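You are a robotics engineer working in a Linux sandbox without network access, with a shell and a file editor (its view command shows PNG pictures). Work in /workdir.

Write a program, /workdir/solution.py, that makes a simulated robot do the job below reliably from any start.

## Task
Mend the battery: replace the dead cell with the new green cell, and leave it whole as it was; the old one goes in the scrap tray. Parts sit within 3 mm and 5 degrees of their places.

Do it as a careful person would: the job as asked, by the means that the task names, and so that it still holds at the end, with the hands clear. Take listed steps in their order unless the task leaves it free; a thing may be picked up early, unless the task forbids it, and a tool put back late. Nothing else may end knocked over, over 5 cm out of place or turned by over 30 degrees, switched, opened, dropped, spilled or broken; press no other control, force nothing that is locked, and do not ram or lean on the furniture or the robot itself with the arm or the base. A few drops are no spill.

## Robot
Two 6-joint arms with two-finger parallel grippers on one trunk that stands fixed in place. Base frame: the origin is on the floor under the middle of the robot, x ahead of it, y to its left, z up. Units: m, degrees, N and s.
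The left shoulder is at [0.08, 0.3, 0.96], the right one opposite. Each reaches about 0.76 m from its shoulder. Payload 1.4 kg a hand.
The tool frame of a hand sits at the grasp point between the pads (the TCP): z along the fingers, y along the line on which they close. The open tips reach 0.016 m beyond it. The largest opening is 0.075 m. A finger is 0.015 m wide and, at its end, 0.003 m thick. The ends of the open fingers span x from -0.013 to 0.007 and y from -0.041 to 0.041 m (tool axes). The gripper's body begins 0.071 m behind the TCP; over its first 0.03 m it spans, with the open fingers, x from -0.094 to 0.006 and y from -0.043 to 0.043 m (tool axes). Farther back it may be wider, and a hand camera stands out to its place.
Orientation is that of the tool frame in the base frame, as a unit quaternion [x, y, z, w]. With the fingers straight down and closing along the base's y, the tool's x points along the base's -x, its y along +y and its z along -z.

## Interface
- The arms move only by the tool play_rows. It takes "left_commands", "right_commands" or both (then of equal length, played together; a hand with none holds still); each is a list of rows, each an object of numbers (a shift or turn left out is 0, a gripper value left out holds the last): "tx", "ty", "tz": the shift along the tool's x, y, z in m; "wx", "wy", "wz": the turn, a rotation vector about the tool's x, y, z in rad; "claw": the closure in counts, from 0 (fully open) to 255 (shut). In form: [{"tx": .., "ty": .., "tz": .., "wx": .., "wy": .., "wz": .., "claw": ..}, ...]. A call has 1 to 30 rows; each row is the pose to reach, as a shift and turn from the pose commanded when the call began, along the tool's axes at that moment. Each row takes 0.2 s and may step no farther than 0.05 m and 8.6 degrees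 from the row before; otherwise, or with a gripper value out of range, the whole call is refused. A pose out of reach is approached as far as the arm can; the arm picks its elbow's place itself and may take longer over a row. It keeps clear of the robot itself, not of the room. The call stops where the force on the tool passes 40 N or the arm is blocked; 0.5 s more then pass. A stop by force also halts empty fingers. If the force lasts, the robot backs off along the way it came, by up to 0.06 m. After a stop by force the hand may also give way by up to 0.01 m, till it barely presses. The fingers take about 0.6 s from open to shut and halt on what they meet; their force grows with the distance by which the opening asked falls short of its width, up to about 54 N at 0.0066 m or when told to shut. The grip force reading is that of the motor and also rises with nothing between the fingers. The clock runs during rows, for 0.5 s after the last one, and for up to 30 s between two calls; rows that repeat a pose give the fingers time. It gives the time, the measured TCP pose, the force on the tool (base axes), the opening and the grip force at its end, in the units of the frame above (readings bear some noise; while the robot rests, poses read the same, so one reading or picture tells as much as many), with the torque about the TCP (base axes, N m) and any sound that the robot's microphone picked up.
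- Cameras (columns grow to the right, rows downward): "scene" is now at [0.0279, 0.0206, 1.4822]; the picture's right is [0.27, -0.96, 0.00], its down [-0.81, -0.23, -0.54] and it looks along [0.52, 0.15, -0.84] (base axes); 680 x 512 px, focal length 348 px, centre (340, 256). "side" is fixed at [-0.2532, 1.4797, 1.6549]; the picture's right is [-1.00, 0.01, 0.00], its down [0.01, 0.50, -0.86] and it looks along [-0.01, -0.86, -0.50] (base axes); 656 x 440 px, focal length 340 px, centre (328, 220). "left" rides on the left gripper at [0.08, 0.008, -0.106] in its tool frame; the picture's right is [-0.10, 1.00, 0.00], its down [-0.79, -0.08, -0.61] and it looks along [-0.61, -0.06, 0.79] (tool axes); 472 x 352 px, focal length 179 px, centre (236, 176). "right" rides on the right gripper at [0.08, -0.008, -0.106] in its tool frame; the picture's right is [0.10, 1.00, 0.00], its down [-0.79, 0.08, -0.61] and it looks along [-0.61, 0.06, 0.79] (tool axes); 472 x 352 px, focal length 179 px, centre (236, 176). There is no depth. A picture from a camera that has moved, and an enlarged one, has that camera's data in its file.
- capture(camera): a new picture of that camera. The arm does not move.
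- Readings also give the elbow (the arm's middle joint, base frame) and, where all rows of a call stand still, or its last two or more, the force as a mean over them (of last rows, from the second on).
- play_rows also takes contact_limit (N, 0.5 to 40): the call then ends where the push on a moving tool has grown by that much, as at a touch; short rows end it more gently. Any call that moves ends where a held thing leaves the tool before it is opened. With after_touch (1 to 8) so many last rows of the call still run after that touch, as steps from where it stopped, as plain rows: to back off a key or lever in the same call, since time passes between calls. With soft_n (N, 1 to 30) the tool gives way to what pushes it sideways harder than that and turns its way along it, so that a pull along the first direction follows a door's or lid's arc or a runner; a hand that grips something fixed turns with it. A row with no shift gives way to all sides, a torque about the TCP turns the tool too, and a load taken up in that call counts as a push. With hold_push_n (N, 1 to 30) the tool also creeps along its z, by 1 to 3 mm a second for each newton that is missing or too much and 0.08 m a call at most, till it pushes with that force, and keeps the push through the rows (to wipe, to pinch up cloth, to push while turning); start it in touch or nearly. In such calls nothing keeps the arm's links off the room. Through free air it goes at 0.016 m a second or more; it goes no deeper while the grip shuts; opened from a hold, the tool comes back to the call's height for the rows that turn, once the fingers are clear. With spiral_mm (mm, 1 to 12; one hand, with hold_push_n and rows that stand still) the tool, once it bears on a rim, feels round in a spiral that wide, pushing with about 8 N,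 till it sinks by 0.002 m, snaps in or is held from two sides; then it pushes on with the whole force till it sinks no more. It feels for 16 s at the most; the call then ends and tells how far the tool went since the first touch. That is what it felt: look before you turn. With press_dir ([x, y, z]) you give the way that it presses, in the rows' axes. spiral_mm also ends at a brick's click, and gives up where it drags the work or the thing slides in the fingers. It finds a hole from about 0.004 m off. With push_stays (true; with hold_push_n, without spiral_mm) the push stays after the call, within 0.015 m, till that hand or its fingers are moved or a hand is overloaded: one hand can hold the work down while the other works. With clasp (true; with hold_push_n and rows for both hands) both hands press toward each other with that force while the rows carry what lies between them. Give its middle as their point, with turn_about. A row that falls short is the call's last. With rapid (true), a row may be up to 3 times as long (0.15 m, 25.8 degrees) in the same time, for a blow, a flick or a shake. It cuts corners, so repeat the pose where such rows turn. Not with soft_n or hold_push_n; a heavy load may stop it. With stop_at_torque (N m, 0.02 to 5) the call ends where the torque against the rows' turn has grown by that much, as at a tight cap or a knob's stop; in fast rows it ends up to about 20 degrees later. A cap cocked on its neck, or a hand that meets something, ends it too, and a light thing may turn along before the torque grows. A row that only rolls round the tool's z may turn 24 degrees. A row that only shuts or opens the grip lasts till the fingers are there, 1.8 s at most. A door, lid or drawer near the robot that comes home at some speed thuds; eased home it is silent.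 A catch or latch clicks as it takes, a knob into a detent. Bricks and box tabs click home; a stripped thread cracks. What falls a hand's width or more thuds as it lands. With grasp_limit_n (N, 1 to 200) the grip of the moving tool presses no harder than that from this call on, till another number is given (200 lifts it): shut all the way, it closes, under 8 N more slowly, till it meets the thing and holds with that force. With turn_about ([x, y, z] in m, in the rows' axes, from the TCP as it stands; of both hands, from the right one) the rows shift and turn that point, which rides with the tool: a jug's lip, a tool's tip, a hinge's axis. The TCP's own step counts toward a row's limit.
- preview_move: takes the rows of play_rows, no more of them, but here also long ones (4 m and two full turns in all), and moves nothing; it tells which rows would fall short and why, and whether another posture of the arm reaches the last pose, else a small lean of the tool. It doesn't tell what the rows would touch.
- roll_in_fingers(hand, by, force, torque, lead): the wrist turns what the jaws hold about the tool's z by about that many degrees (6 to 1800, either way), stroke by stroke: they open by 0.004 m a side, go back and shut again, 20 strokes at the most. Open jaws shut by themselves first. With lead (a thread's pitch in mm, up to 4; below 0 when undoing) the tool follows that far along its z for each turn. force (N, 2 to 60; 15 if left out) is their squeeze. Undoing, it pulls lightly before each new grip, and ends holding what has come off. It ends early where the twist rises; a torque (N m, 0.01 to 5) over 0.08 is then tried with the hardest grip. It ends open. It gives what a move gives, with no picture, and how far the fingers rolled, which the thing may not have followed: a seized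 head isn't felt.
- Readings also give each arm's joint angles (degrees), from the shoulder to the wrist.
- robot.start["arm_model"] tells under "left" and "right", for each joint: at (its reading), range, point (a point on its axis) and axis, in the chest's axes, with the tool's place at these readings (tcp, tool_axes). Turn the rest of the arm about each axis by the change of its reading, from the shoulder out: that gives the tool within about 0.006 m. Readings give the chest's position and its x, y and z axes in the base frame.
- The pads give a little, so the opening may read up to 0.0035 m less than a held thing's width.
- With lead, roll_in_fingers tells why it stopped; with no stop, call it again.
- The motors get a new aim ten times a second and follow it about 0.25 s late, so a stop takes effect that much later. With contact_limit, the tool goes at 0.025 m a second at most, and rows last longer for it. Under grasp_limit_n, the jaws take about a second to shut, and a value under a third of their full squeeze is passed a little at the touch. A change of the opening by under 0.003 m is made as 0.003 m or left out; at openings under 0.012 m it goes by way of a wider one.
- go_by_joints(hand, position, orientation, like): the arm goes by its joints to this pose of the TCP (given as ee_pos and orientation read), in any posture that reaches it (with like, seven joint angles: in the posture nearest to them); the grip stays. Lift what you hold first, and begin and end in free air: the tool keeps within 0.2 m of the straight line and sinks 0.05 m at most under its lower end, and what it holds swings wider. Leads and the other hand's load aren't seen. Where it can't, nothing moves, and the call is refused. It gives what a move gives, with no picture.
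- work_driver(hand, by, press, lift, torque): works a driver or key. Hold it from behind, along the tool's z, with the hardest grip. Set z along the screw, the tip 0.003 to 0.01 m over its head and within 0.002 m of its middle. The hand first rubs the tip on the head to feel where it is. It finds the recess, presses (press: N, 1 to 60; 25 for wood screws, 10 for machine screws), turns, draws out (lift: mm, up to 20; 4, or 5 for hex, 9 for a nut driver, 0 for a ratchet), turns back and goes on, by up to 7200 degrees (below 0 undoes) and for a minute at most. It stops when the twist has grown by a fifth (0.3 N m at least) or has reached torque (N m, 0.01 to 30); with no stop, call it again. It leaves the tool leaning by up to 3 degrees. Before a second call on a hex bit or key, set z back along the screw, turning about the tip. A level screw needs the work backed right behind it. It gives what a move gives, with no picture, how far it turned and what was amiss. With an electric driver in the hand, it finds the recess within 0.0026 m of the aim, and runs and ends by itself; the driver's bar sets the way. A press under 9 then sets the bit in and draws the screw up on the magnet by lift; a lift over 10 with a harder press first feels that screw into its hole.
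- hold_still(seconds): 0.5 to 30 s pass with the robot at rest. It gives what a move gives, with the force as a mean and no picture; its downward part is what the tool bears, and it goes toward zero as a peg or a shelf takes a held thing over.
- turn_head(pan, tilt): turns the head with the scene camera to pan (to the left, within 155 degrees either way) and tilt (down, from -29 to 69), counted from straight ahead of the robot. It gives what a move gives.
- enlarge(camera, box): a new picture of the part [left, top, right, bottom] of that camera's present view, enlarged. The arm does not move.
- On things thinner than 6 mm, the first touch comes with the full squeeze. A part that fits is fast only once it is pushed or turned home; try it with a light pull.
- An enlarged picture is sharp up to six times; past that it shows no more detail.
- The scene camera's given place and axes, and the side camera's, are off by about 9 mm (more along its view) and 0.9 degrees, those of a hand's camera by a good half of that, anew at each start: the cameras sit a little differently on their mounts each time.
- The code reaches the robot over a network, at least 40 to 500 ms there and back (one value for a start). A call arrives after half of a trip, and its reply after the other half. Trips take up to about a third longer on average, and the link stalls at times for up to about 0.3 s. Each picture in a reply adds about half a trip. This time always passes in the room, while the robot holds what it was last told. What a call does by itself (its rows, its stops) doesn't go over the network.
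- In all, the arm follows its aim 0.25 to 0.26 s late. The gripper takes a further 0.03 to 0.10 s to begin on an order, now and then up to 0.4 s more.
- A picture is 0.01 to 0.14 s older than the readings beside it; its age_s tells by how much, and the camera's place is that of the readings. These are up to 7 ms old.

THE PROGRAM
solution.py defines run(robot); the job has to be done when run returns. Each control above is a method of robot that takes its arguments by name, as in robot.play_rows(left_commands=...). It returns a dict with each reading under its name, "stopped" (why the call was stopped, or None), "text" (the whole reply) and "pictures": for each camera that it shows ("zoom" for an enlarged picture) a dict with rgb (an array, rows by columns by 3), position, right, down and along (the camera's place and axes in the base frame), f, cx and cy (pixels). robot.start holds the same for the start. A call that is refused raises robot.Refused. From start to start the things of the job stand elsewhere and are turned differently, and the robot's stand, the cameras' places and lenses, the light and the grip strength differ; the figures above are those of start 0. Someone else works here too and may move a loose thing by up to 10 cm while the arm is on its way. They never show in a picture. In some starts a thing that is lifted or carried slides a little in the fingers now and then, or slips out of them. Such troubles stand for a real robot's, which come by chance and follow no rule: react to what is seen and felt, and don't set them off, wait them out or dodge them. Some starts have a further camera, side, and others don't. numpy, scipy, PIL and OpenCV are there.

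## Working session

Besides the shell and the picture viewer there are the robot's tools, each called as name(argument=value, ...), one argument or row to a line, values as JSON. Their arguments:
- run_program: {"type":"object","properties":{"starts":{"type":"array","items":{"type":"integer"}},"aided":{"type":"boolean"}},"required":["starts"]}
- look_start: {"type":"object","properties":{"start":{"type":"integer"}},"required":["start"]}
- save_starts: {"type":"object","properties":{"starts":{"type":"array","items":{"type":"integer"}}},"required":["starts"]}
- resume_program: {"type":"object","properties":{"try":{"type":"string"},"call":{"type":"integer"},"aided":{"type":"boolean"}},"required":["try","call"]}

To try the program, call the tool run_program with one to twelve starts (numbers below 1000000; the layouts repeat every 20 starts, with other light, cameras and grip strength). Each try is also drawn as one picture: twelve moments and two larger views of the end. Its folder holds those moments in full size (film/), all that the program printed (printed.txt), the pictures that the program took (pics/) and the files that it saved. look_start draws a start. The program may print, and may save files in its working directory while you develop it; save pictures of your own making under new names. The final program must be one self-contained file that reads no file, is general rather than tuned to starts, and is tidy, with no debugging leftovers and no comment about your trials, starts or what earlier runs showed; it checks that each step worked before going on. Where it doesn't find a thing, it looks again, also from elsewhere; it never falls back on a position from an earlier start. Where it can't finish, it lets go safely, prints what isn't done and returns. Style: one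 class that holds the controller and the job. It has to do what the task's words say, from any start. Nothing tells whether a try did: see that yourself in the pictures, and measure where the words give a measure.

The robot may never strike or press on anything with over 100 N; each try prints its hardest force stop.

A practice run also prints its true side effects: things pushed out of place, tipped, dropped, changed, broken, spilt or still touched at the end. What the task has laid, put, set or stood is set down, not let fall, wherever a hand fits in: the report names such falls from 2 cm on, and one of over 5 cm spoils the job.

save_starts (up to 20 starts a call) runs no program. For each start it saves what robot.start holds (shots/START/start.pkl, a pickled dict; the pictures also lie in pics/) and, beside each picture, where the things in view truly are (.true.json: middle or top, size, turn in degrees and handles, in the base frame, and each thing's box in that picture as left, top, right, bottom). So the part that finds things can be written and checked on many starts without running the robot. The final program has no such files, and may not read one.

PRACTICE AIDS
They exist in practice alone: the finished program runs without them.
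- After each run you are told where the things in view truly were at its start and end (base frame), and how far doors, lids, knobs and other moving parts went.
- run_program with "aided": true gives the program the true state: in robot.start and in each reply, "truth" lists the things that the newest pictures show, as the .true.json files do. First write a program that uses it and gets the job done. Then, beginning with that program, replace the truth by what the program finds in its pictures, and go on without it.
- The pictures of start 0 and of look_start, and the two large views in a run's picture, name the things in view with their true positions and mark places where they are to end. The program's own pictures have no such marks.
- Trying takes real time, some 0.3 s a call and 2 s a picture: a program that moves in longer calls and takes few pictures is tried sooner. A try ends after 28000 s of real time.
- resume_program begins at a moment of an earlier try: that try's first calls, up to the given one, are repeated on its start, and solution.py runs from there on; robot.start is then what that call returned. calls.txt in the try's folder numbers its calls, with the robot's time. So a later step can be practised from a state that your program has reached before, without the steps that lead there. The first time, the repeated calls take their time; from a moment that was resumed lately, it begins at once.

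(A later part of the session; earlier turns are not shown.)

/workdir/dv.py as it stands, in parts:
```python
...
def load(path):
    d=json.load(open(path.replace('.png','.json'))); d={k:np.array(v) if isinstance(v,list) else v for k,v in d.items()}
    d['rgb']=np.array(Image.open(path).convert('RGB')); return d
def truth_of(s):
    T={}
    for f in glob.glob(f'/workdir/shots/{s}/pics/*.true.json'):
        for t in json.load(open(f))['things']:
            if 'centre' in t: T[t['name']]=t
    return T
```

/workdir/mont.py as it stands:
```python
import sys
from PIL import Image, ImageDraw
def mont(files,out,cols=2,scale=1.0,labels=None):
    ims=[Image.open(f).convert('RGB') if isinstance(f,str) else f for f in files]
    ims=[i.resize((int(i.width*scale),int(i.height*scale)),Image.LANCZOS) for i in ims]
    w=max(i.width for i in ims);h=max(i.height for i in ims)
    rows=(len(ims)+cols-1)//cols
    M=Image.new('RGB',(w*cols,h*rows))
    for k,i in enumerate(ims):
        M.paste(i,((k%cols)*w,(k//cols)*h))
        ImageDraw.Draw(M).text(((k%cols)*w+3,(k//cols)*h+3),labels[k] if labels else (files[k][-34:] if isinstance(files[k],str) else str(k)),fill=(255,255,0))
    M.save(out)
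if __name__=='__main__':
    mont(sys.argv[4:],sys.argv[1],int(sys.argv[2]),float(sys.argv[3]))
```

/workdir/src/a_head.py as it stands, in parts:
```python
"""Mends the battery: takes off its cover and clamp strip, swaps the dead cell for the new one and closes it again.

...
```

```bash
cd /workdir && cat dbg.py dbg2.py x1.py dv.py t8.py
```

```text
from PIL import Image
np.set_printoptions(suppress=True,linewidth=200)
def rv(R): return np.degrees(turn_of(R)).round(2)
def mm(v): return (np.asarray(v)*1000).round(1)
def draw(view,edges=(),scale=1,wire=()):
    im=np.clip(view.rgb,0,255).astype(np.uint8)
    im=(255*(im/255.)**0.7).astype(np.uint8)
    im=cv2.resize(im,None,fx=scale,fy=scale,interpolation=cv2.INTER_CUBIC)
    S=lambda p:tuple(int(round(x)) for x in np.clip((p+0.5)*scale-0.5,-9999,9999))
    for b in wire:
        for s in b.solids:
            for p,q,_,_ in s.creases:
                W=b.p+np.array([p,q])@b.R.T
                if ((W-view.camera.p)@view.camera.R[:,2]).min()<0.02: continue
                uv=project(view,W); cv2.line(im,S(uv[0]),S(uv[1]),(255,255,0),1)
    for e in edges:
        if e.view is not view: continue
        P=project(view,e.body.p+e.local@e.body.R.T)
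        for p,g in zip(P,e.good): cv2.circle(im,S(p),1,(0,255,255) if g else (255,0,255),-1)
    return Image.fromarray(im)

import pickle
class Dbg(BatteryMender):
    verbose=True
    def __init__(s,robot):
        s.log=[]; s.nfit=0; s.pics=[]; s.truth={}
        super().__init__(robot)
    def note(s,r):
        for t in r.get('truth') or []:
            if 'centre' in t: s.truth[t['name']]=t
        if r.get('stopped') or r.get('heard'): print('   !!',r.get('t'),r.get('stopped'),r.get('heard'))
        return super().note(r)
    def play(s,arm,rows,**o):
        b={k:v for k,v in s.reading.items() if k.startswith(arm.hand)}
        r=super().play(arm,rows,**o)
        s.log.append((arm.hand,b,rows,o,{k:v for k,v in r.items() if k.startswith(arm.hand) or k in('stopped','heard','t')}))
        return r
    def fit(s,views,things,reaches,guess=None):
        e=super().fit(views,things,reaches,guess); s.nfit+=1
        for i,v in enumerate(views): draw(v,e).save(f'fit{s.nfit:03d}_{i}.jpg',quality=88)
        s.pics.append(dict(views=[dict(rgb=cv2.imencode('.png',np.clip(v.rgb,0,255).astype(np.uint8))[1],f=v.f,centre=v.centre,size=v.size,cam=s.frames.index(v.camera)) for v in views],
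            frames=[(f.p,f.R,f.name,s.frames.index(f.parent) if f.parent else None,f in s.scene(),f in things,f.solids[0].colour if f.solids else None) for f in s.frames],w={h:a.width for h,a in s.arms.items()}))
        print(f'  fit{s.nfit} t={s.reading["t"]}',' '.join(f'{t.name}:{t.count}/{t.score:.2f}' for t in things))
        return e
    def show(s,tag,arm):
        r=s.reading;h=arm.hand
        print(tag,'t',r['t'],'p',mm(arm.tool.p),'F',r[h+'_force'],'M',r[h+'_moment'],'w',r[h+'_width'])
    def rel(s,part,seat):
        return mm((part.p-s.shell.p)@s.shell.R-seat),rv(s.shell.R.T@part.R)

class X(Dbg):
    def grasp_pose(s,thing,spot,lean,pinch):
        R=thing.R@poise(0,lean); return thing.p+thing.R@np.array(spot)-R[:,2]*pinch,R
    def take(s,arm,thing,spot,lean,pinch,opening,things):
        p,R=s.grasp_pose(thing,spot,lean,pinch)
        s.move(arm,p+0.06*UP,R,claw=claw_for(opening)); s.look(things,('left','scene'))
        p,R=s.grasp_pose(thing,spot,lean,pinch); s.settle(arm,p+0.02*UP,R,0.002); s.look(things,('left','scene'))
        p,R=s.grasp_pose(thing,spot,lean,pinch); s.settle(arm,p,R,0.0015,step=0.008); print('at grasp',mm((arm.tool.p-p)@thing.R),rv(R.T@arm.tool.R))
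        s.grip(arm,0); s.show('gripped',arm)
        G=poise(0,lean); s.put(thing,arm.tool,np.array([0,0,pinch])-np.array(spot)@G,G.T,HELD)
    def press_pose(s):
        R=s.shell.R@poise(90,20,27); return s.shell.p+s.shell.R@[0.139,0,0.016]-R[:,2]*0.016+0.002*UP,R
    def hold(s):
        r=s.arms['right']; p,R=s.press_pose(); s.settle(r,p+0.006*UP,R,0.002)
        s.play(r,[{}]*6,hold_push_n=22,push_stays=True,press_dir=(-UP@r.R).tolist()); s.show('hold',r); print(' tip',mm((r.tool.p+r.tool.R[:,2]*0.016-s.shell.p)@s.shell.R))
    def unhold(s):
        s.rise(s.arms['right'],0.03,step=0.01)
    def carry(s,arm,thing,p,R,**o):
        T=R@thing.axes.T; return s.move(arm,p-T@thing.at,T,**o)
    def setdown(s,arm,thing,p,yaw,opening):
        z=TABLE_Z-points_of(thing.solids)[:,2].min()
        s.carry(arm,thing,np.r_[p[:2],thing.p[2]],about_z(yaw)); s.carry(arm,thing,np.r_[p[:2],z+0.01],about_z(yaw)); s.carry(arm,thing,np.r_[p[:2],z-0.002],about_z(yaw),step=0.004)
        s.show('set',arm); at,y=thing.p,yaw_of(thing.R); s.grip(arm,opening); s.lay(thing,at,y); thing.known=True; s.rise(arm,0.06); s.look([thing],('left','scene'),0.008); print(' laid',mm(thing.p-at),yaw_of(thing.R)-y)
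    def collect(s,L,T,n):
        rng=np.random.default_rng(n); k=0; B=T[0]; half=points_of(B.solids)[:,0].max()*0.8
        for _ in range(300):
            h=yaw_of(B.R)+rng.choice([0,90,-90,45,-45,180])+rng.uniform(-15,15); R=poise(h,rng.uniform(-10,20)); X=B.p+B.R[:,0]*rng.uniform(-half,half)
            p=X+about_z(h)[:,0]*rng.uniform(0.0,0.05); p[2]=rng.uniform(0.815,0.84)
            q,e=s.angles_for(L,p,R)
            if e>1e-4 or (np.degrees(q)[2]<15) or abs(np.degrees(q[5]))>110 or np.abs(q-L.joints.angles).max()>2.8 or np.linalg.norm(p[:2]-[0.72,0.32])<0.25: continue
            s.move(L,p,R); s.look(T,('left','scene') if k%4==0 else ('left',),0.006); v=s.shoot('left',X+np.array([[0.04,0.04,0],[-0.04,-0.04,0]])); s.fit([v],T,[0.003,0.002]); k+=1
            if k==n: break
        if n==12:
            for a in (-0.09,0,0.1): s.fit([s.shoot('scene',[B.p+B.R[:,0]*a])],T,[0.002])
        print({k:(t['size'],t['centre'],t['foot_top_z']) for k,t in s.truth.items() if 'cell' in k or 'strip' in k})
    def go(s):
        L,Rr=s.arms['left'],s.arms['right']
        s.move(L,[0.22,0.44,0.97],poise(20)); s.move(Rr,[0.24,-0.18,0.96],poise(10))
        v=s.shoot('scene',np.array([[0.2,0.45,0.74],[0.7,0.4,0.74],[0.65,-0.2,0.74],[0.3,0,0.74]]))
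        for thing,yaws in ((s.shell,range(0,360,8)),(s.tray,range(0,180,10)),(s.new_cell,range(0,360,15))):
            c=match_on_bench(v,s.parts_of(thing),s.scene(),np.array([0.45,0.15]),0.33,yaws); s.lay(thing,c[0][1],c[0][2]); thing.known=True
        s.fit([v],[s.shell,s.cover,s.new_cell,s.tray],[0.012,0.006,0.003]); s.look([s.shell,s.cover])
        yaw=yaw_of(s.shell.R); ax,lat=s.shell.R[:,0],s.shell.R[:,1]; print(s.shell.p,yaw)
        s.move(L,s.shell.p-0.02*ax+0.12*UP,poise(yaw,10)); s.align_eye(L,s.shell); s.look([s.shell,s.cover],('left',))
        p,R=s.press_pose(); s.move(Rr,p+0.07*UP,R,claw=claw_for(0.04)); s.align_eye(Rr,s.shell); s.look([s.shell,s.cover],('right',)); s.grip(Rr,0)
        print('dq',np.degrees(L.joints.errors).round(1),np.degrees(Rr.joints.errors).round(1))
        s.take(L,s.cover,[0.088,0,0.021],30,0.004,0.075,[s.shell,s.cover])
        s.hold(); s.rise(L,0.018,step=0.002); s.show('pulled',L); s.unhold(); s.rise(L,0.035,step=0.01)
        s.put(s.shell,None,s.shell.at,s.shell.axes,(3,3,0.2,0.1,0.1,2))
        s.look([s.cover,s.shell,s.strip]+s.cells,('left','scene'),0.008); print('cover in hand',mm(s.cover.at),rv(s.cover.axes@poise(0,30)))
        s.setdown(L,s.cover,s.shell.p+0.09*lat-0.15*ax,yaw,0.075)
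        s.take(L,s.strip,[0.012,0,0.008],15,0.011,0.032,[s.shell,s.strip]+s.cells)
        s.hold(); s.rise(L,0.014,step=0.002); s.show('pulled',L); s.unhold(); s.rise(L,0.03,step=0.01)
        s.put(s.shell,None,s.shell.at,s.shell.axes,(3,3,0.2,0.1,0.1,2))
        s.cells[1].solids=cell_shape(BROWN)
        s.look([s.strip,s.shell]+s.cells,('left','scene'),0.008); print('strip in hand',mm(s.strip.at),rv(s.strip.axes@poise(0,15)))
        s.setdown(L,s.strip,s.shell.p+0.17*lat-0.12*ax,yaw,0.032)
        D=s.cells[1]
        s.move(Rr,[0.3,-0.18,0.92],poise(10))
        s.collect(L,[s.shell]+s.cells,12); s.collect(L,[s.strip],6); s.collect(L,[s.cover],5); s.collect(L,[s.new_cell],4)
        s.take(L,D,[0,0,0],20,0.0115,0.032,[s.shell]+s.cells)
        s.rise(L,0.016,step=0.003); s.show('cell up',L); s.look([s.shell]+s.cells,('left','scene'),0.006); print('cell in hand',mm(D.at),rv(D.axes@poise(0,20)))
        # back in
        for part,seat,h in ((D,CELL_SEATS[1],0.016),):
            for i in range(4):
                s.carry(L,part,s.shell.p+s.shell.R@seat+h*UP,s.shell.R); print(' predicted',*s.rel(part,seat+h*UP))
                s.look([s.shell]+s.cells,('left','scene')); print(' seen',*s.rel(part,seat+h*UP))
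            for z in (0.012,0.008,0.004,0,-0.004):
                s.carry(L,part,s.shell.p+s.shell.R@seat+z*UP,s.shell.R,step=0.002); s.show('down',L); print(' predicted',*s.rel(part,seat))
            s.look([s.shell]+s.cells,('left','scene')); print(' seen',*s.rel(part,seat))
            s.play(L,[{}]*8,hold_push_n=15,press_dir=(-UP@L.R).tolist()); s.show('pushed',L); print(s.reading['text'][:400])
            s.grip(L,0.032); s.put(part,s.shell,seat,np.eye(3),LOOSE); s.rise(L,0.05); s.look([s.shell]+s.cells,('left','scene')); print(' final',*s.rel(part,seat))
        for part,seat,h,spot,lean,pinch,op in ((s.strip,STRIP_SEAT,0.008,[0,0,0.008],10,0.011,0.032),(s.cover,COVER_SEAT,0.009,[0,0,0.021],10,0.004,0.075)):
            s.take(L,part,spot,lean,pinch,op,[part]); s.rise(L,0.05)
            T=[part,s.shell]+s.cells
            s.carry(L,part,s.shell.p+s.shell.R@seat+0.04*UP,s.shell.R); s.look(T,('left','scene'),0.008); print('in hand',mm(part.at),rv(part.axes@poise(0,lean)))
            for i in range(4):
                s.carry(L,part,s.shell.p+s.shell.R@seat+h*UP,s.shell.R,step=0.008); print(' predicted',*s.rel(part,seat+h*UP))
                s.look(T,('left','scene')); print(' seen',*s.rel(part,seat+h*UP))
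            for z in (0.004,0,-0.004):
                s.carry(L,part,s.shell.p+s.shell.R@seat+z*UP,s.shell.R,step=0.002); s.show('down',L); print(' predicted',*s.rel(part,seat))
            s.look(T,('left','scene')); print(' seen',*s.rel(part,seat))
            s.play(L,[{}]*8,hold_push_n=20,press_dir=(-UP@L.R).tolist()); s.show('pushed',L)
            s.grip(L,op); s.put(part,s.shell,seat,np.eye(3),LOOSE); s.rise(L,0.05); s.look(T,('left','scene')); print(' final',*s.rel(part,seat))
def run(robot):
    x=X(robot)
    try: x.go()
    finally: pickle.dump(x.log,open('log.pkl','wb')); pickle.dump(x.pics,open('fits.pkl','wb'))
"""offline helpers"""
import pickle,json,glob,sys,time
import numpy as np,cv2
from PIL import Image
from mont import mont
def build(extra=''):
    src=''.join(open('/workdir/src/'+f).read() for f in sorted(__import__('os').listdir('/workdir/src')) if f.endswith('.py'))
    return src+extra
exec(build())
exec(open('/workdir/dbg.py').read())
def load(path):
    d=json.load(open(path.replace('.png','.json'))); d={k:np.array(v) if isinstance(v,list) else v for k,v in d.items()}
    d['rgb']=np.array(Image.open(path).convert('RGB')); return d
def truth_of(s):
    T={}
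    for f in glob.glob(f'/workdir/shots/{s}/pics/*.true.json'):
        for t in json.load(open(f))['things']:
            if 'centre' in t: T[t['name']]=t
    return T
from dv import *
class Fake:
    def __init__(s,start): s.start=start; s.next=None
    def capture(s,camera): return {**s.r,'pictures':{camera:s.next}}
    def enlarge(s,camera,box): return {**s.r,'pictures':{'zoom':s.next}}
ims=[]
for s in (3,6,14):
    D=pickle.load(open(f'runs/014_start{s}/data.pkl','rb')); F=Fake(pickle.load(open(f'shots/{s}/start.pkl','rb')))
    m=BatteryMender(F); d=D['data'][-1]; F.r={k:v for k,v in D['data'][-2]['r'].items()}
    F.next=d['pics'][0]; v=m.shoot('scene'); t0=time.time()
    for thing,yaws in ((m.shell,range(0,360,8)),(m.tray,range(0,180,10)),(m.new_cell,range(0,360,15))):
        c=match_on_bench(v,m.parts_of(thing),m.scene(),np.array([0.45,0.15]),0.33,yaws)
        print(thing.name,[(round(float(a),2),b[:2].round(3),y) for a,b,y in c[:2]],round(time.time()-t0,1))
        m.lay(thing,c[0][1],c[0][2]); thing.known=True
    print([(k,D['truth'][k]['centre'],D['truth'][k]['yaw']) for k in ('black battery cover','scrap tray','green cell')])
    vs=[v]
    F.next=d['pics'][1]; vs.append(m.shoot('scene'))
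    e=m.fit(vs[1:],[m.shell,m.cover,m.new_cell,m.tray],[0.012,0.006,0.003]); print([(t.name,t.count,round(t.score,2),t.p.round(4),yaw_of(t.R).round(1)) for t in (m.shell,m.cover,m.new_cell,m.tray)],round(time.time()-t0,1))
    ims.append(draw(v,e,1,m.scene()))
    L=m.arms['left']
    for i,d in enumerate(D['data'][:14]):
        F.r=d['r']; F.next=d['pics'][0]; v=m.shoot('left'); t0=time.time(); guess=None
        before=(v.camera.R.T@(m.cover.p-v.camera.p),v.camera.R.T@m.cover.R)
        if i==0:
            c=match_on_bench(v,m.parts_of(m.shell),[L.tool,L.fingers],m.shell.p,0.04,yaw_of(m.shell.R)+np.arange(-9,10,3))[0]
            link=np.linalg.solve(twist_of(m.shell),m.shell.J-v.camera.J)[[0,1,5]]
            want=np.r_[((c[1]-m.shell.p)@m.shell.R)[:2],np.radians(c[2]-yaw_of(m.shell.R))]
            guess=m.cov@link.T@np.linalg.solve(link@m.cov@link.T,want)
        e=m.fit([v],[m.shell,m.cover,L.fingers],[0.012,0.006,0.003] if i<2 else [0.005,0.003],guess)
        after=(v.camera.R.T@(m.cover.p-v.camera.p),v.camera.R.T@m.cover.R)
        print(i,[(t.count,round(float(t.score),2)) for t in (m.shell,m.cover,L.fingers)],'innov',mm((after[0]-before[0])@after[1]),rv(before[1].T@after[1]),'dq',np.degrees(L.joints.errors).round(1),'tcp-read',mm(L.tool.p-L.p),round(time.time()-t0,1)) if i in(0,1,2,3,6,9,12,13) else 0
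        if i==0: ims.append(draw(v,e,1.45,[L.tool]))
mont(ims,'v/a.png',2,0.9)
```

```bash
cd /workdir && ls shots/0 shots/0/pics runs | head -60; cat topmap.py; cat mont.py; python - <<'E'
import json,glob
for f in glob.glob('/workdir/shots/0/pics/*scene*.true.json'):
    for t in json.load(open(f))['things']: print(t)
E
```

```text
runs:
002_start0
003_start0
004_start0
005_start3
006_start3
007_start3
008_start3
009_start3
010_start3
011_start3
012_start3
013_start3
014_start14
014_start3
014_start6
015_start3
016_start3
017_start16
017_start3

shots/0:
pics
start.pkl

shots/0/pics:
000_left.json
000_left.png
000_left.true.json
000_right.json
000_right.png
000_right.true.json
000_scene.json
000_scene.png
000_scene.true.json
000_side.json
000_side.png
000_side.true.json
import pickle,numpy as np,cv2,json,glob
from lib0 import proj
from mont import mont
from PIL import Image
ims=[]
for s in range(20):
    d=pickle.load(open(f'shots/{s}/start.pkl','rb'))
    res=0.002
    xs=np.arange(0.9,0.1,-res); ys=np.arange(0.6,-0.3,-res)
    X,Y=np.meshgrid(xs,ys,indexing='ij')
    P=np.stack([X,Y,np.full_like(X,0.74)],-1)
    p=d['pictures']['scene']
    uv=proj(p,P).astype(np.float32)
    im=cv2.remap(p['rgb'],uv[...,0],uv[...,1],cv2.INTER_LINEAR)
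    T={}
    for f in glob.glob(f'shots/{s}/pics/*.true.json'):
        for t in json.load(open(f))['things']:
            if 'centre' in t: T[t['name']]=t
    for n,t in T.items():
        a=np.radians(t['yaw']);R=np.array([[np.cos(a),-np.sin(a)],[np.sin(a),np.cos(a)]])
        c=np.array([[1,1],[1,-1],[-1,-1],[-1,1]])*np.array(t['size'][:2])/2@R.T+t['centre'][:2]
        cv2.polylines(im,[np.stack([(0.6-c[:,1])/res,(0.9-c[:,0])/res],-1).astype(np.int32)],True,(255,255,0),1)
    cv2.circle(im,(int(0.3/res),int(0.84/res)),int(0.49/res),(0,255,255),1)
    cv2.circle(im,(int(0.9/res),int(0.84/res)),int(0.6/res),(255,0,255),1)
    ims.append(Image.fromarray(im))
mont(ims,'v/a.png',5,0.8)
import sys
from PIL import Image, ImageDraw
def mont(files,out,cols=2,scale=1.0,labels=None):
    ims=[Image.open(f).convert('RGB') if isinstance(f,str) else f for f in files]
    ims=[i.resize((int(i.width*scale),int(i.height*scale)),Image.LANCZOS) for i in ims]
    w=max(i.width for i in ims);h=max(i.height for i in ims)
    rows=(len(ims)+cols-1)//cols
    M=Image.new('RGB',(w*cols,h*rows))
    for k,i in enumerate(ims):
        M.paste(i,((k%cols)*w,(k//cols)*h))
        ImageDraw.Draw(M).text(((k%cols)*w+3,(k//cols)*h+3),labels[k] if labels else (files[k][-34:] if isinstance(files[k],str) else str(k)),fill=(255,255,0))
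    M.save(out)
if __name__=='__main__':
    mont(sys.argv[4:],sys.argv[1],int(sys.argv[2]),float(sys.argv[3]))
{'name': 'battery shell', 'centre': [0.487, 0.237, 0.755], 'size': [0.278, 0.05, 0.031], 'yaw': -25.0, 'tilt': 0, 'foot_top_z': [0.74, 0.771], 'box': [258, 206, 345, 287]}
{'name': 'green cell', 'centre': [0.381, 0.15, 0.749], 'size': [0.065, 0.018, 0.018], 'yaw': 66.0, 'tilt': 0, 'foot_top_z': [0.74, 0.758], 'box': [313, 277, 338, 298]}
{'name': 'black battery cover', 'centre': [0.473, 0.244, 0.766], 'size': [0.248, 0.05, 0.036], 'yaw': -25.0, 'tilt': 0, 'foot_top_z': [0.748, 0.784], 'box': [254, 205, 340, 286]}
{'name': 'scrap tray', 'top': [0.64, 0.035, 0.744], 'size': [0.11, 0.076], 'yaw': 90.0}
{'name': 'red controller card', 'centre': [0.294, 0.431, 0.786], 'size': [0.008, 0.056, 0.08], 'yaw': -45.0, 'tilt': 1, 'foot_top_z': [0.746, 0.826], 'box': [181, 265, 200, 300]}
{'name': 'blue bumper', 'centre': [0.212, 0.334, 0.747], 'size': [0.015, 0.076, 0.014], 'yaw': -45.0, 'tilt': 0, 'foot_top_z': [0.74, 0.754], 'box': [212, 318, 232, 349]}
{'name': 'cradle', 'centre': [0.334, 0.228, 0.747], 'size': [0.09, 0.05, 0.014], 'yaw': -45.0, 'tilt': 0, 'foot_top_z': [0.74, 0.754], 'box': [265, 281, 310, 316]}
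{'name': 'white dust filter', 'centre': [0.253, 0.472, 0.79], 'size': [0.006, 0.07, 0.088], 'yaw': -45.0, 'tilt': 0, 'foot_top_z': [0.746, 0.834], 'box': [155, 277, 178, 313]}
{'name': 'red bumper', 'centre': [0.18, 0.366, 0.747], 'size': [0.015, 0.076, 0.014], 'yaw': -45.0, 'tilt': 0, 'foot_top_z': [0.74, 0.754], 'box': [192, 327, 205, 342]}
{'name': 'yellow bumper', 'centre': [0.147, 0.399, 0.747], 'size': [0.015, 0.076, 0.014], 'yaw': -45.0, 'tilt': 0, 'foot_top_z': [0.74, 0.754]}
{'name': 'fan rack', 'centre': [0.253, 0.472, 0.75], 'size': [0.16, 0.09, 0.02], 'yaw': -45.0, 'tilt': 0, 'foot_top_z': [0.74, 0.76], 'box': [139, 273, 215, 329]}
{'name': 'case fan', 'centre': [0.215, 0.511, 0.781], 'size': [0.015, 0.07, 0.07], 'yaw': -45.0, 'tilt': 0, 'foot_top_z': [0.746, 0.816], 'box': [128, 286, 156, 326]}
{'name': 'green bumper', 'centre': [0.115, 0.431, 0.747], 'size': [0.015, 0.076, 0.014], 'yaw': -45.0, 'tilt': 0, 'foot_top_z': [0.74, 0.754]}
{'name': 'black knurled nut', 'centre': [0.053, 0.476, 0.748], 'size': [0.022, 0.022, 0.017], 'yaw': -45.0, 'tilt': 0, 'foot_top_z': [0.74, 0.757]}
{'name': 'scrap tray', 'centre': [0.64, 0.035, 0.752], 'size': [0.12, 0.085, 0.025], 'yaw': 90.0, 'tilt': 0, 'foot_top_z': [0.74, 0.765], 'box': [370, 200, 408, 231]}
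{'name': 'drive store base', 'centre': [0.066, 0.631, 0.814], 'size': [0.248, 0.108, 0.147], 'yaw': -45.0, 'tilt': 0, 'foot_top_z': [0.74, 0.887], 'box': [0, 315, 120, 417]}
```

View /workdir/start0/pics/000_scene.png

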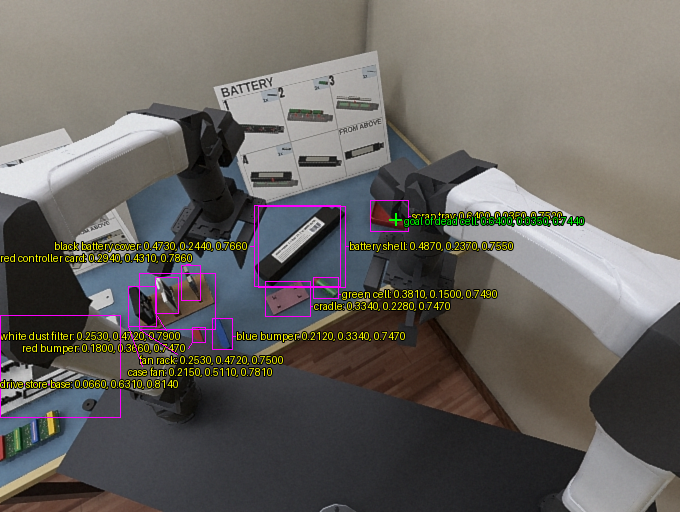

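```bash
cd /workdir && python topmap.py && python - <<'E'
from dv import *
for s in range(20):
    T=truth_of(s); f=lambda n:(np.round(T[n]['centre'][:2],3).tolist(),T[n]['yaw'],T[n]['tilt']) if n in T else None
    st=pickle.load(open(f'shots/{s}/start.pkl','rb'))
    print(s,'cover',f('black battery cover'),'cell',f('green cell'),'tray',f('scrap tray'),'cradle',f('cradle'),'side' in st['pictures'])
E
```

```text
0 cover ([0.473, 0.244], -25.0, 0) cell ([0.381, 0.15], 66.0, 0) tray ([0.64, 0.035], 90.0, 0) cradle ([0.334, 0.228], -45.0, 0) True
1 cover ([0.492, 0.215], -82.0, 0) cell ([0.403, 0.065], 177.0, 0) tray ([0.588, -0.014], -19.0, 0) cradle ([0.299, 0.193], -45.0, 0) True
2 cover ([0.471, 0.213], -16.0, 0) cell ([0.344, 0.119], 145.0, 10) tray ([0.407, 0.047], 43.0, 0) cradle ([0.296, 0.168], -50.0, 0) True
3 cover ([0.434, 0.057], -59.0, 0) cell ([0.527, 0.114], 15.0, 0) tray ([0.593, -0.107], -45.0, 0) cradle ([0.299, 0.193], -45.0, 0) True
4 cover ([0.496, 0.287], -26.0, 0) cell ([0.42, 0.152], -10.0, 0) tray ([0.499, 0.03], 108.0, 0) cradle ([0.334, 0.228], -45.0, 0) True
5 cover ([0.483, 0.237], -51.0, 0) cell ([0.34, 0.167], -140.0, 6) tray None cradle ([0.385, 0.188], -57.0, 0) True
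6 cover ([0.435, 0.256], -21.0, 0) cell ([0.395, 0.041], -23.0, 0) tray ([0.557, -0.072], -45.0, 0) cradle ([0.264, 0.228], -45.0, 0) True
7 cover ([0.519, 0.193], -56.0, 0) cell ([0.49, 0.105], -52.0, 0) tray ([0.593, -0.107], -45.0, 0) cradle ([0.299, 0.193], -45.0, 0) True
8 cover ([0.568, 0.306], -39.0, 0) cell ([0.437, 0.161], -140.0, 0) tray ([0.633, 0.06], -95.0, 0) cradle ([0.37, 0.264], -45.0, 0) True
9 cover ([0.449, 0.269], -58.0, 0) cell ([0.489, 0.016], -131.0, 0) tray ([0.627, 0.095], 169.0, 0) cradle ([0.334, 0.228], -45.0, 0) True
10 cover ([0.494, 0.27], -35.0, 0) cell ([0.438, 0.086], 63.0, 0) tray ([0.622, 0.024], -2.0, 0) cradle ([0.334, 0.228], -45.0, 0) True
11 cover ([0.568, 0.265], -53.0, 0) cell ([0.421, 0.158], -71.0, 0) tray ([0.55, 0.103], 46.0, 0) cradle ([0.334, 0.299], -45.0, 0) True
12 cover ([0.45, 0.177], -29.0, 0) cell ([0.442, 0.027], -130.0, 0) tray ([0.593, -0.107], -45.0, 0) cradle ([0.299, 0.193], -45.0, 0) True
13 cover ([0.53, 0.168], -31.0, 0) cell ([0.356, 0.156], -17.0, 0) tray ([0.435, 0.047], -145.0, 0) cradle ([0.264, 0.228], -45.0, 0) True
14 cover ([0.378, 0.321], -32.0, 0) cell ([0.202, 0.307], -138.0, 0) tray ([0.538, 0.153], -133.0, 0) cradle ([0.264, 0.228], -45.0, 0) True
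15 cover ([0.49, 0.26], -62.0, 0) cell ([0.407, 0.146], -172.0, 0) tray ([0.628, -0.072], -45.0, 0) cradle ([0.334, 0.228], -45.0, 0) True
16 cover ([0.459, 0.178], -64.0, 0) cell ([0.369, -0.021], -12.0, 0) tray ([0.569, -0.116], -77.0, 0) cradle ([0.334, 0.087], -45.0, 0) True
17 cover ([0.56, 0.275], -77.0, 0) cell ([0.423, 0.409], -110.0, 0) tray ([0.628, -0.001], -45.0, 0) cradle ([0.334, 0.299], -45.0, 0) True
18 cover ([0.507, 0.234], -55.0, 0) cell ([0.416, 0.089], 4.0, 0) tray ([0.628, -0.072], -45.0, 0) cradle ([0.334, 0.228], -45.0, 0) True
19 cover ([0.453, 0.278], -40.0, 0) cell ([0.317, 0.169], 95.0, 0) tray None cradle ([0.37, 0.193], -45.0, 0) True
```

View /workdir/v/a.png

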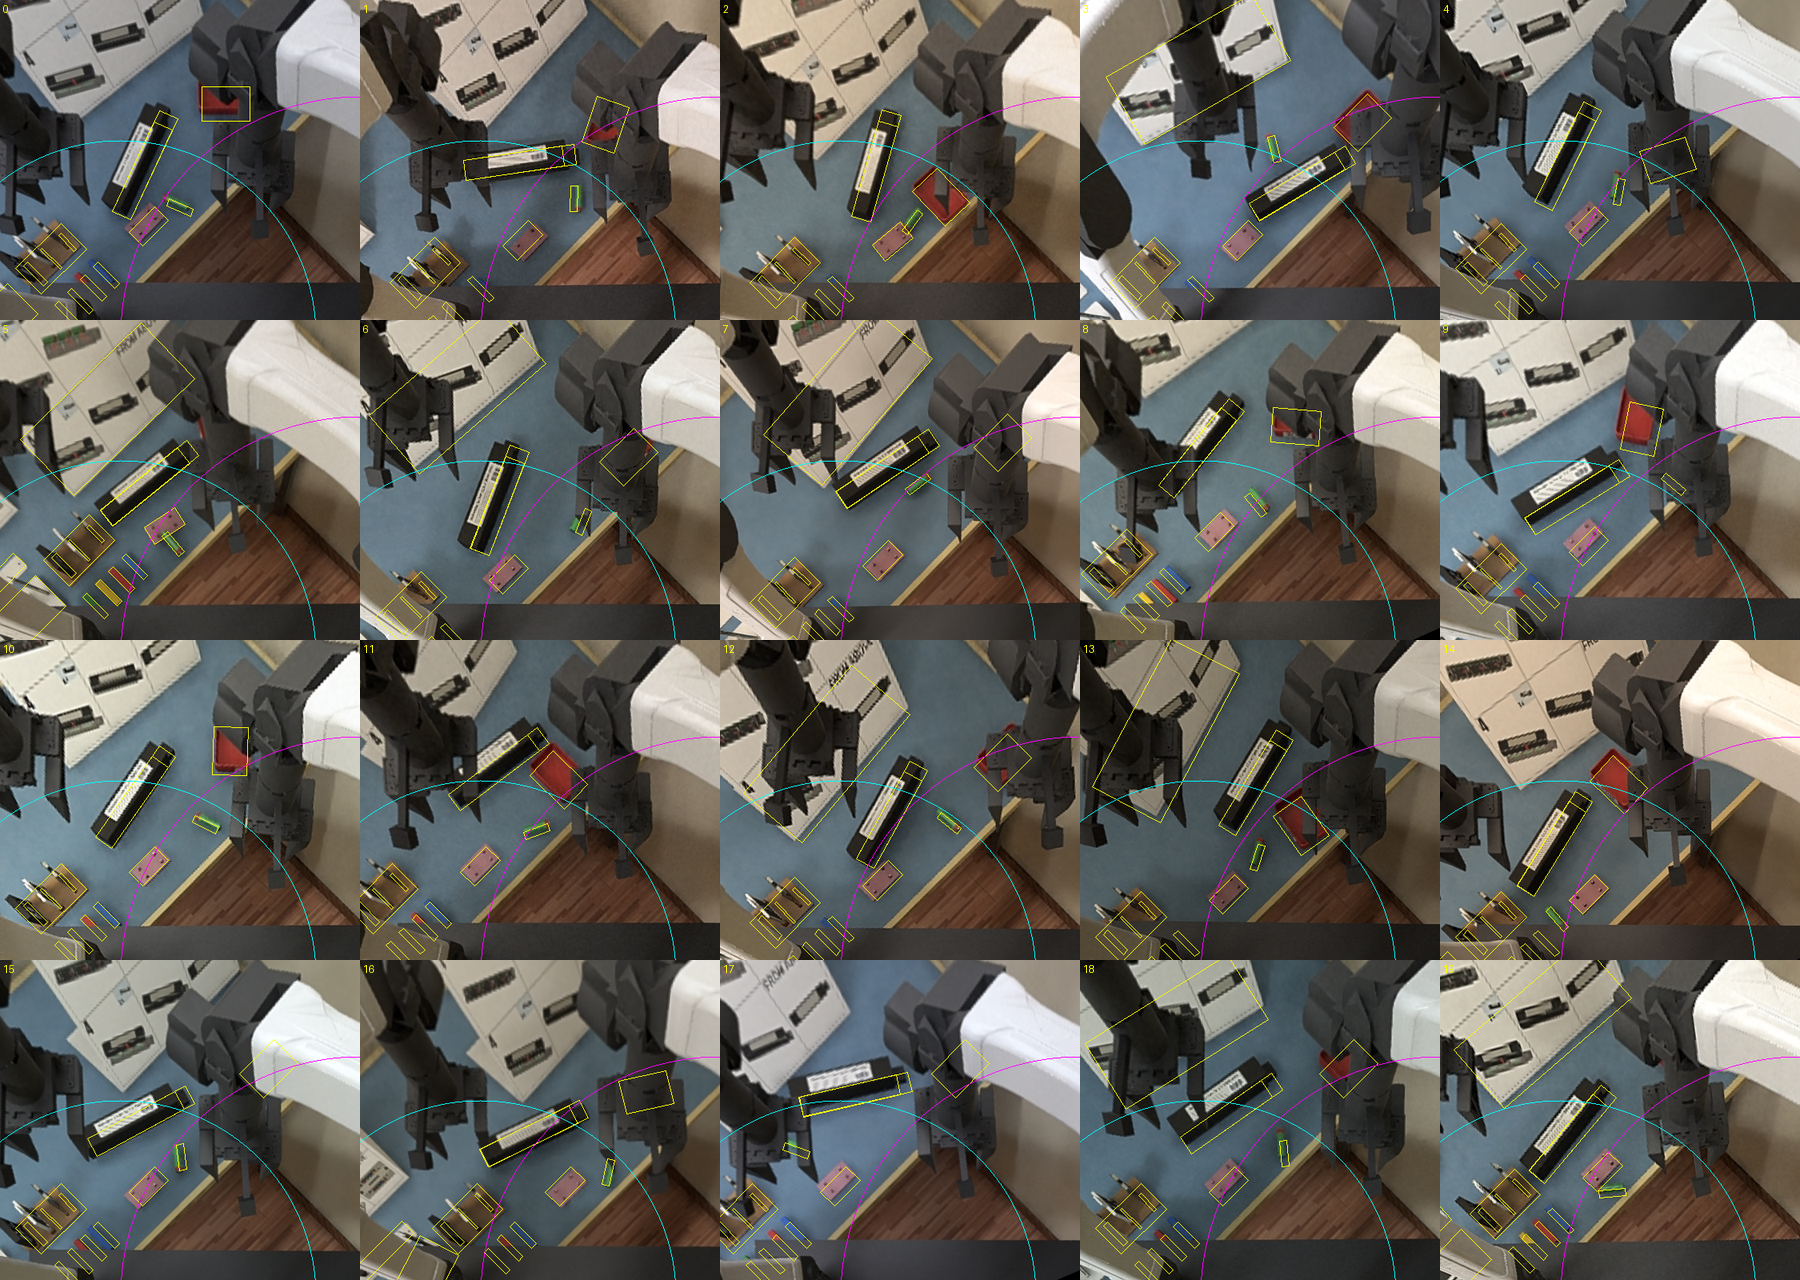

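```bash
cd /workdir && python - <<'E'
from dv import *
a=Image.open('shots/14/pics/000_side.png').convert('RGB'); b=Image.open('shots/14/pics/000_scene.png').convert('RGB')
a=a.crop((130,60,430,340)).resize((900,840),Image.LANCZOS)
mont([a,b.resize((1020,768))],'v/a.png',2,0.9)
st=pickle.load(open('shots/14/start.pkl','rb'))
print({k:v for k,v in st['arm_model']['left'].items()})
print([ (s,pickle.load(open(f'shots/{s}/start.pkl','rb'))['head pan, tilt']) for s in range(20)])
print([ (s,pickle.load(open(f'shots/{s}/start.pkl','rb'))['left_ee_pos'],pickle.load(open(f'shots/{s}/start.pkl','rb'))['right_ee_pos']) for s in range(0,20,3)])
E
```

```text
{'at': [-13.18, -7.8, 0.0, 117.1, 70.64, 90.25, -13.41], 'range': [[-148.0, 173.0], [-88.0, 118.0], [0.0, 0.0], [2.0, 175.0], [-88.0, 88.0], [2.0, 178.0], [-118.0, 118.0]], 'point': [[0.06, 0.3, -0.0409], [0.0795, 0.3045, 0.0], [0.0795, 0.3045, 0.0], [0.0446, 0.2964, 0.2616], [0.289, 0.3536, 0.2372], [0.3276, 0.3627, 0.1633], [0.2891, 0.3538, 0.1279]], 'axis': [[0.0, 0.0, -1.0], [-0.2281, 0.9736, 0.0], [0.0, 0.0, 0.0], [-0.2281, 0.9736, 0.0], [-0.2281, 0.9736, 0.0], [0.9736, 0.2281, 0.0011], [0.0, -0.0046, 1.0]], 'slides': [False, False, False, False, False, False, False], 'tcp': [0.2451, 0.3546, -0.0031], 'tool_axes': [[-1.0, 0.0039, 0.0], [0.0039, 1.0, 0.0046], [0.0, 0.0046, -1.0]]}
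[(0, [15.6, 57.2]), (1, [6.5, 57.8]), (2, [16.0, 57.7]), (3, [18.8, 54.2]), (4, [21.6, 55.9]), (5, [15.0, 57.3]), (6, [19.2, 58.8]), (7, [12.1, 55.2]), (8, [24.3, 53.3]), (9, [21.8, 56.6]), (10, [16.9, 56.3]), (11, [18.2, 55.1]), (12, [10.8, 58.3]), (13, [17.9, 57.6]), (14, [30.7, 61.1]), (15, [16.5, 56.5]), (16, [-1.2, 60.3]), (17, [23.1, 52.9]), (18, [10.3, 56.7]), (19, [14.7, 59.1])]
[(0, [0.2883, 0.3065, 0.9569], [0.2724, -0.0131, 0.9577]), (3, [0.3591, 0.1662, 0.957], [0.2594, -0.0878, 1.0178]), (6, [0.372, 0.2883, 0.957], [0.2725, -0.0293, 0.9572]), (9, [0.2894, 0.3325, 1.0294], [0.2729, -0.0131, 0.9575]), (12, [0.332, 0.2162, 0.977], [0.321, -0.0964, 0.9572]), (15, [0.2789, 0.2806, 1.0173], [0.2732, -0.0028, 0.9574]), (18, [0.3236, 0.2268, 0.9974], [0.2684, -0.0543, 0.9572])]
```

View /workdir/v/a.png

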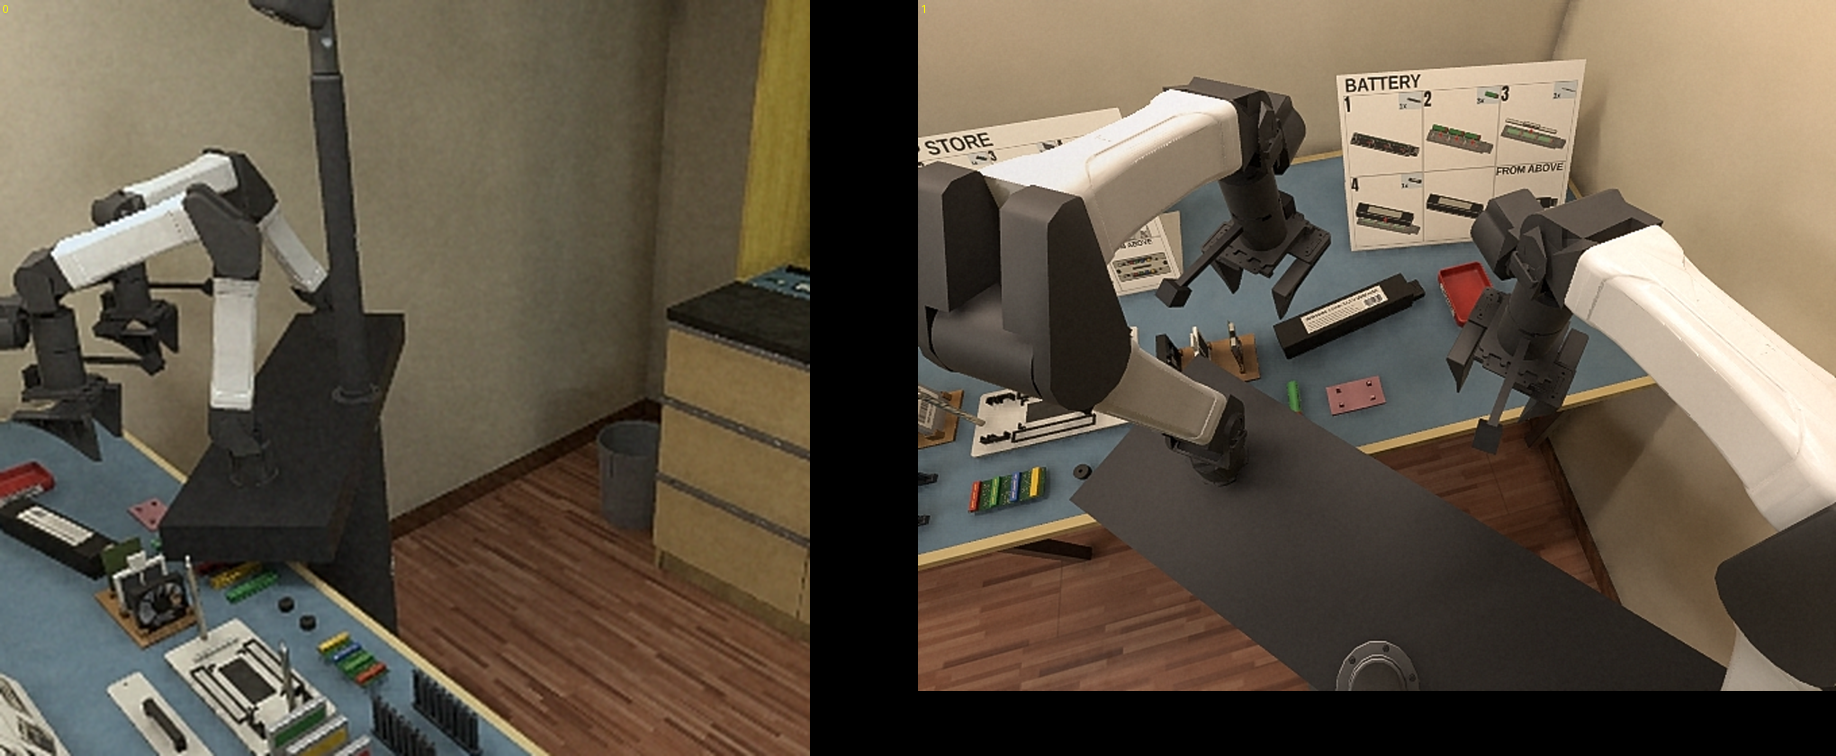

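```bash
cd /workdir && python - <<'E'
from dv import *
st=pickle.load(open('shots/14/start.pkl','rb'))
def ray(c,u,v):
    p=st['pictures'][c]; d=np.array(p['along'])+np.array(p['right'])*(u-p['cx'])/p['f']+np.array(p['down'])*(v-p['cy'])/p['f']; return np.array(p['position']),d/np.linalg.norm(d)
def tri(*rs):
    A=sum(np.eye(3)-np.outer(d,d) for o,d in rs); b=sum((np.eye(3)-np.outer(d,d))@o for o,d in rs); return np.linalg.solve(A,b).round(3)
print('front-left',tri(ray('side',189.3,255.2),ray('scene',203,266.7)))
print('back-left',tri(ray('side',251.1,254.8),ray('scene',112.6,369)))
for z in (0.85,0.86):
  o,d=ray('scene',599,495); print(o+d*(z-o[2])/d[2])
o,d=ray('side',190.4,267.8); print(o+d*(0.42-o[1])/d[1])
o,d=ray('side',189.3,255.2); print(o+d*(0.42-o[1])/d[1])
E
```

```text
front-left [0.159 0.433 0.864]
back-left [-0.073  0.429  0.867]
[ 0.16064368 -0.32470738  0.85      ]
[ 0.15832915 -0.31894742  0.86      ]
[0.18306156 0.42       0.79755859]
[0.17628555 0.42       0.85681286]
```

```bash
cd /workdir && ls runs/017_start16 | head -8; grep -E "fit|!!" runs/017_start16/printed.txt | sed 's/battery/bat/; s/clamp strip/strip/; s/fingers/fg/' | awk 'NR<=16 || NR>62' | cut -c1-130
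```

```text
calls.txt
film
film.png
fit001_0.jpg
fit002_0.jpg
fit003_0.jpg
fit004_0.jpg
fit005_0.jpg
  fit1 t=5.3 bat:44/1.00 cover:92/1.00 new cell:41/0.71 scrap tray:48/0.77
  fit2 t=5.3 bat:86/0.98 cover:183/0.99
  fit3 t=11.3 bat:0/0.00 cover:95/0.97 strip:0/0.00 cell:0/0.00 cell:0/0.00 cell:0/0.00 fg:57/0.86
  fit4 t=11.3 bat:0/0.00 cover:95/0.97 fg:58/0.84
  fit5 t=16.7 bat:30/0.93 cover:60/0.68 strip:0/0.00 cell:0/0.00 cell:0/0.00 cell:0/0.00 fg:49/0.90
  fit6 t=16.7 bat:30/0.93 cover:60/0.70 fg:49/0.88
  fit7 t=22.0 bat:86/0.86 cover:234/0.98 fg:58/0.90
  fit8 t=24.7 bat:86/0.76 cover:247/0.99 fg:58/0.90
   !! 35.6 None pop
  fit9 t=39.1 cover:255/0.93 bat:85/0.87 strip:58/0.53 cell:40/0.88 cell:36/0.19 cell:38/0.89 fg:16/0.94
  fit10 t=39.1 cover:255/0.93 bat:85/0.87 strip:59/0.54 cell:40/0.88 cell:38/0.89 fg:16/0.94
  fit11 t=49.6 cover:296/0.96 fg:47/0.53
  fit12 t=53.5 bat:257/0.88 strip:144/0.76 cell:51/0.90 cell:39/0.21 cell:44/0.89 fg:44/0.84
  fit13 t=53.5 bat:257/0.87 strip:145/0.75 cell:51/0.88 cell:44/0.89 fg:44/0.84
  fit14 t=57.8 bat:276/0.87 strip:161/0.75 cell:60/0.88 cell:43/0.19 cell:46/0.89 fg:49/0.86
  fit15 t=57.8 bat:276/0.87 strip:161/0.75 cell:60/0.88 cell:46/0.89 fg:49/0.86
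  fit61 t=192.9 cover:168/1.00
  fit62 t=198.3 cover:274/0.97 fg:43/0.88
  fit63 t=198.3 cover:59/0.78
  fit64 t=205.4 new cell:78/0.72 fg:53/0.96
  fit65 t=205.4 new cell:125/0.89
  fit66 t=209.6 new cell:38/0.82 fg:52/0.94
  fit67 t=209.6 new cell:110/1.00
  fit68 t=212.0 new cell:38/0.82 fg:52/0.92
  fit69 t=212.0 new cell:129/0.90
  fit70 t=217.3 new cell:36/0.72 fg:46/0.98
  fit71 t=217.3 new cell:91/0.75
  fit72 t=225.4 bat:298/0.92 cell:107/0.84 cell:114/0.82 cell:78/0.81 fg:47/0.94
  fit73 t=228.0 bat:288/0.90 cell:120/0.87 cell:102/0.75 cell:78/0.83 fg:47/0.81
  fit74 t=234.6 bat:252/0.91 cell:116/0.91 cell:62/0.56 cell:61/0.82 fg:43/0.67
  fit75 t=237.2 bat:263/0.92 cell:122/0.89 cell:62/0.74 cell:60/0.85 fg:43/0.65
  fit76 t=239.7 bat:261/0.90 cell:122/0.88 cell:66/0.73 cell:60/0.83 fg:44/0.61
  fit77 t=242.4 bat:265/0.92 cell:124/0.89 cell:66/0.64 cell:60/0.83 fg:44/0.52
  fit78 t=244.8 bat:266/0.92 cell:122/0.89 cell:67/0.72 cell:60/0.90 fg:43/0.58
  fit79 t=253.5 bat:238/0.92 cell:118/0.86 cell:56/0.64 cell:64/0.88 fg:39/0.64
  fit80 t=260.5 bat:294/0.93 cell:113/0.82 cell:109/0.84 cell:79/0.86 fg:48/0.88
  fit81 t=265.0 strip:176/0.60 fg:48/0.79
  fit82 t=269.8 strip:184/0.53 fg:47/0.77
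  fit83 t=279.6 strip:142/0.94 bat:274/0.90 cell:81/0.78 cell:79/0.84 cell:58/0.78 fg:45/0.69
  fit84 t=282.8 strip:145/0.92 bat:183/0.91 cell:78/0.91 cell:59/0.86 cell:52/0.75 fg:42/0.55
  fit85 t=285.3 strip:110/0.95 bat:225/0.84 cell:51/0.84 cell:45/0.82 cell:47/0.77 fg:43/0.56
  fit86 t=287.9 strip:110/0.91 bat:218/0.83 cell:52/0.85 cell:45/0.87 cell:46/0.74 fg:43/0.56
  fit87 t=290.5 strip:105/0.90 bat:186/0.87 cell:54/0.87 cell:44/0.82 cell:46/0.87 fg:42/0.60
  fit88 t=296.5 strip:142/0.86 bat:249/0.88 cell:58/0.79 cell:41/0.88 cell:41/0.88 fg:41/0.46
   !! 300.4 None snap
  fit89 t=303.4 strip:154/0.90 bat:291/0.88 cell:51/0.86 cell:37/0.81 cell:46/0.91 fg:50/0.88
  fit90 t=307.3 cover:328/0.98 fg:49/0.78
  fit91 t=310.0 cover:296/0.97 fg:49/0.71
  fit92 t=318.9 cover:223/0.91 bat:92/0.76 cell:40/0.88 cell:36/0.81 cell:38/0.66 fg:27/0.85
  fit93 t=322.2 cover:197/0.91 bat:87/0.75 cell:0/0.00 cell:0/0.00 cell:0/0.00 fg:27/0.74
  fit94 t=324.6 cover:199/0.72 bat:86/0.71 cell:0/0.00 cell:0/0.00 cell:0/0.00 fg:26/0.77
  fit95 t=327.1 cover:198/0.90 bat:87/0.75 cell:0/0.00 cell:0/0.00 cell:0/0.00 fg:27/0.70
  fit96 t=329.5 cover:197/0.91 bat:86/0.72 cell:0/0.00 cell:0/0.00 cell:0/0.00 fg:27/0.70
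   !! 335.6 None snap
  fit97 t=335.6 cover:196/0.88 bat:86/0.67 cell:0/0.00 cell:0/0.00 cell:0/0.00 fg:27/0.78
  fit98 t=342.4 cover:237/0.95 bat:86/0.76 cell:0/0.00 cell:0/0.00 cell:0/0.00 fg:58/0.81
```

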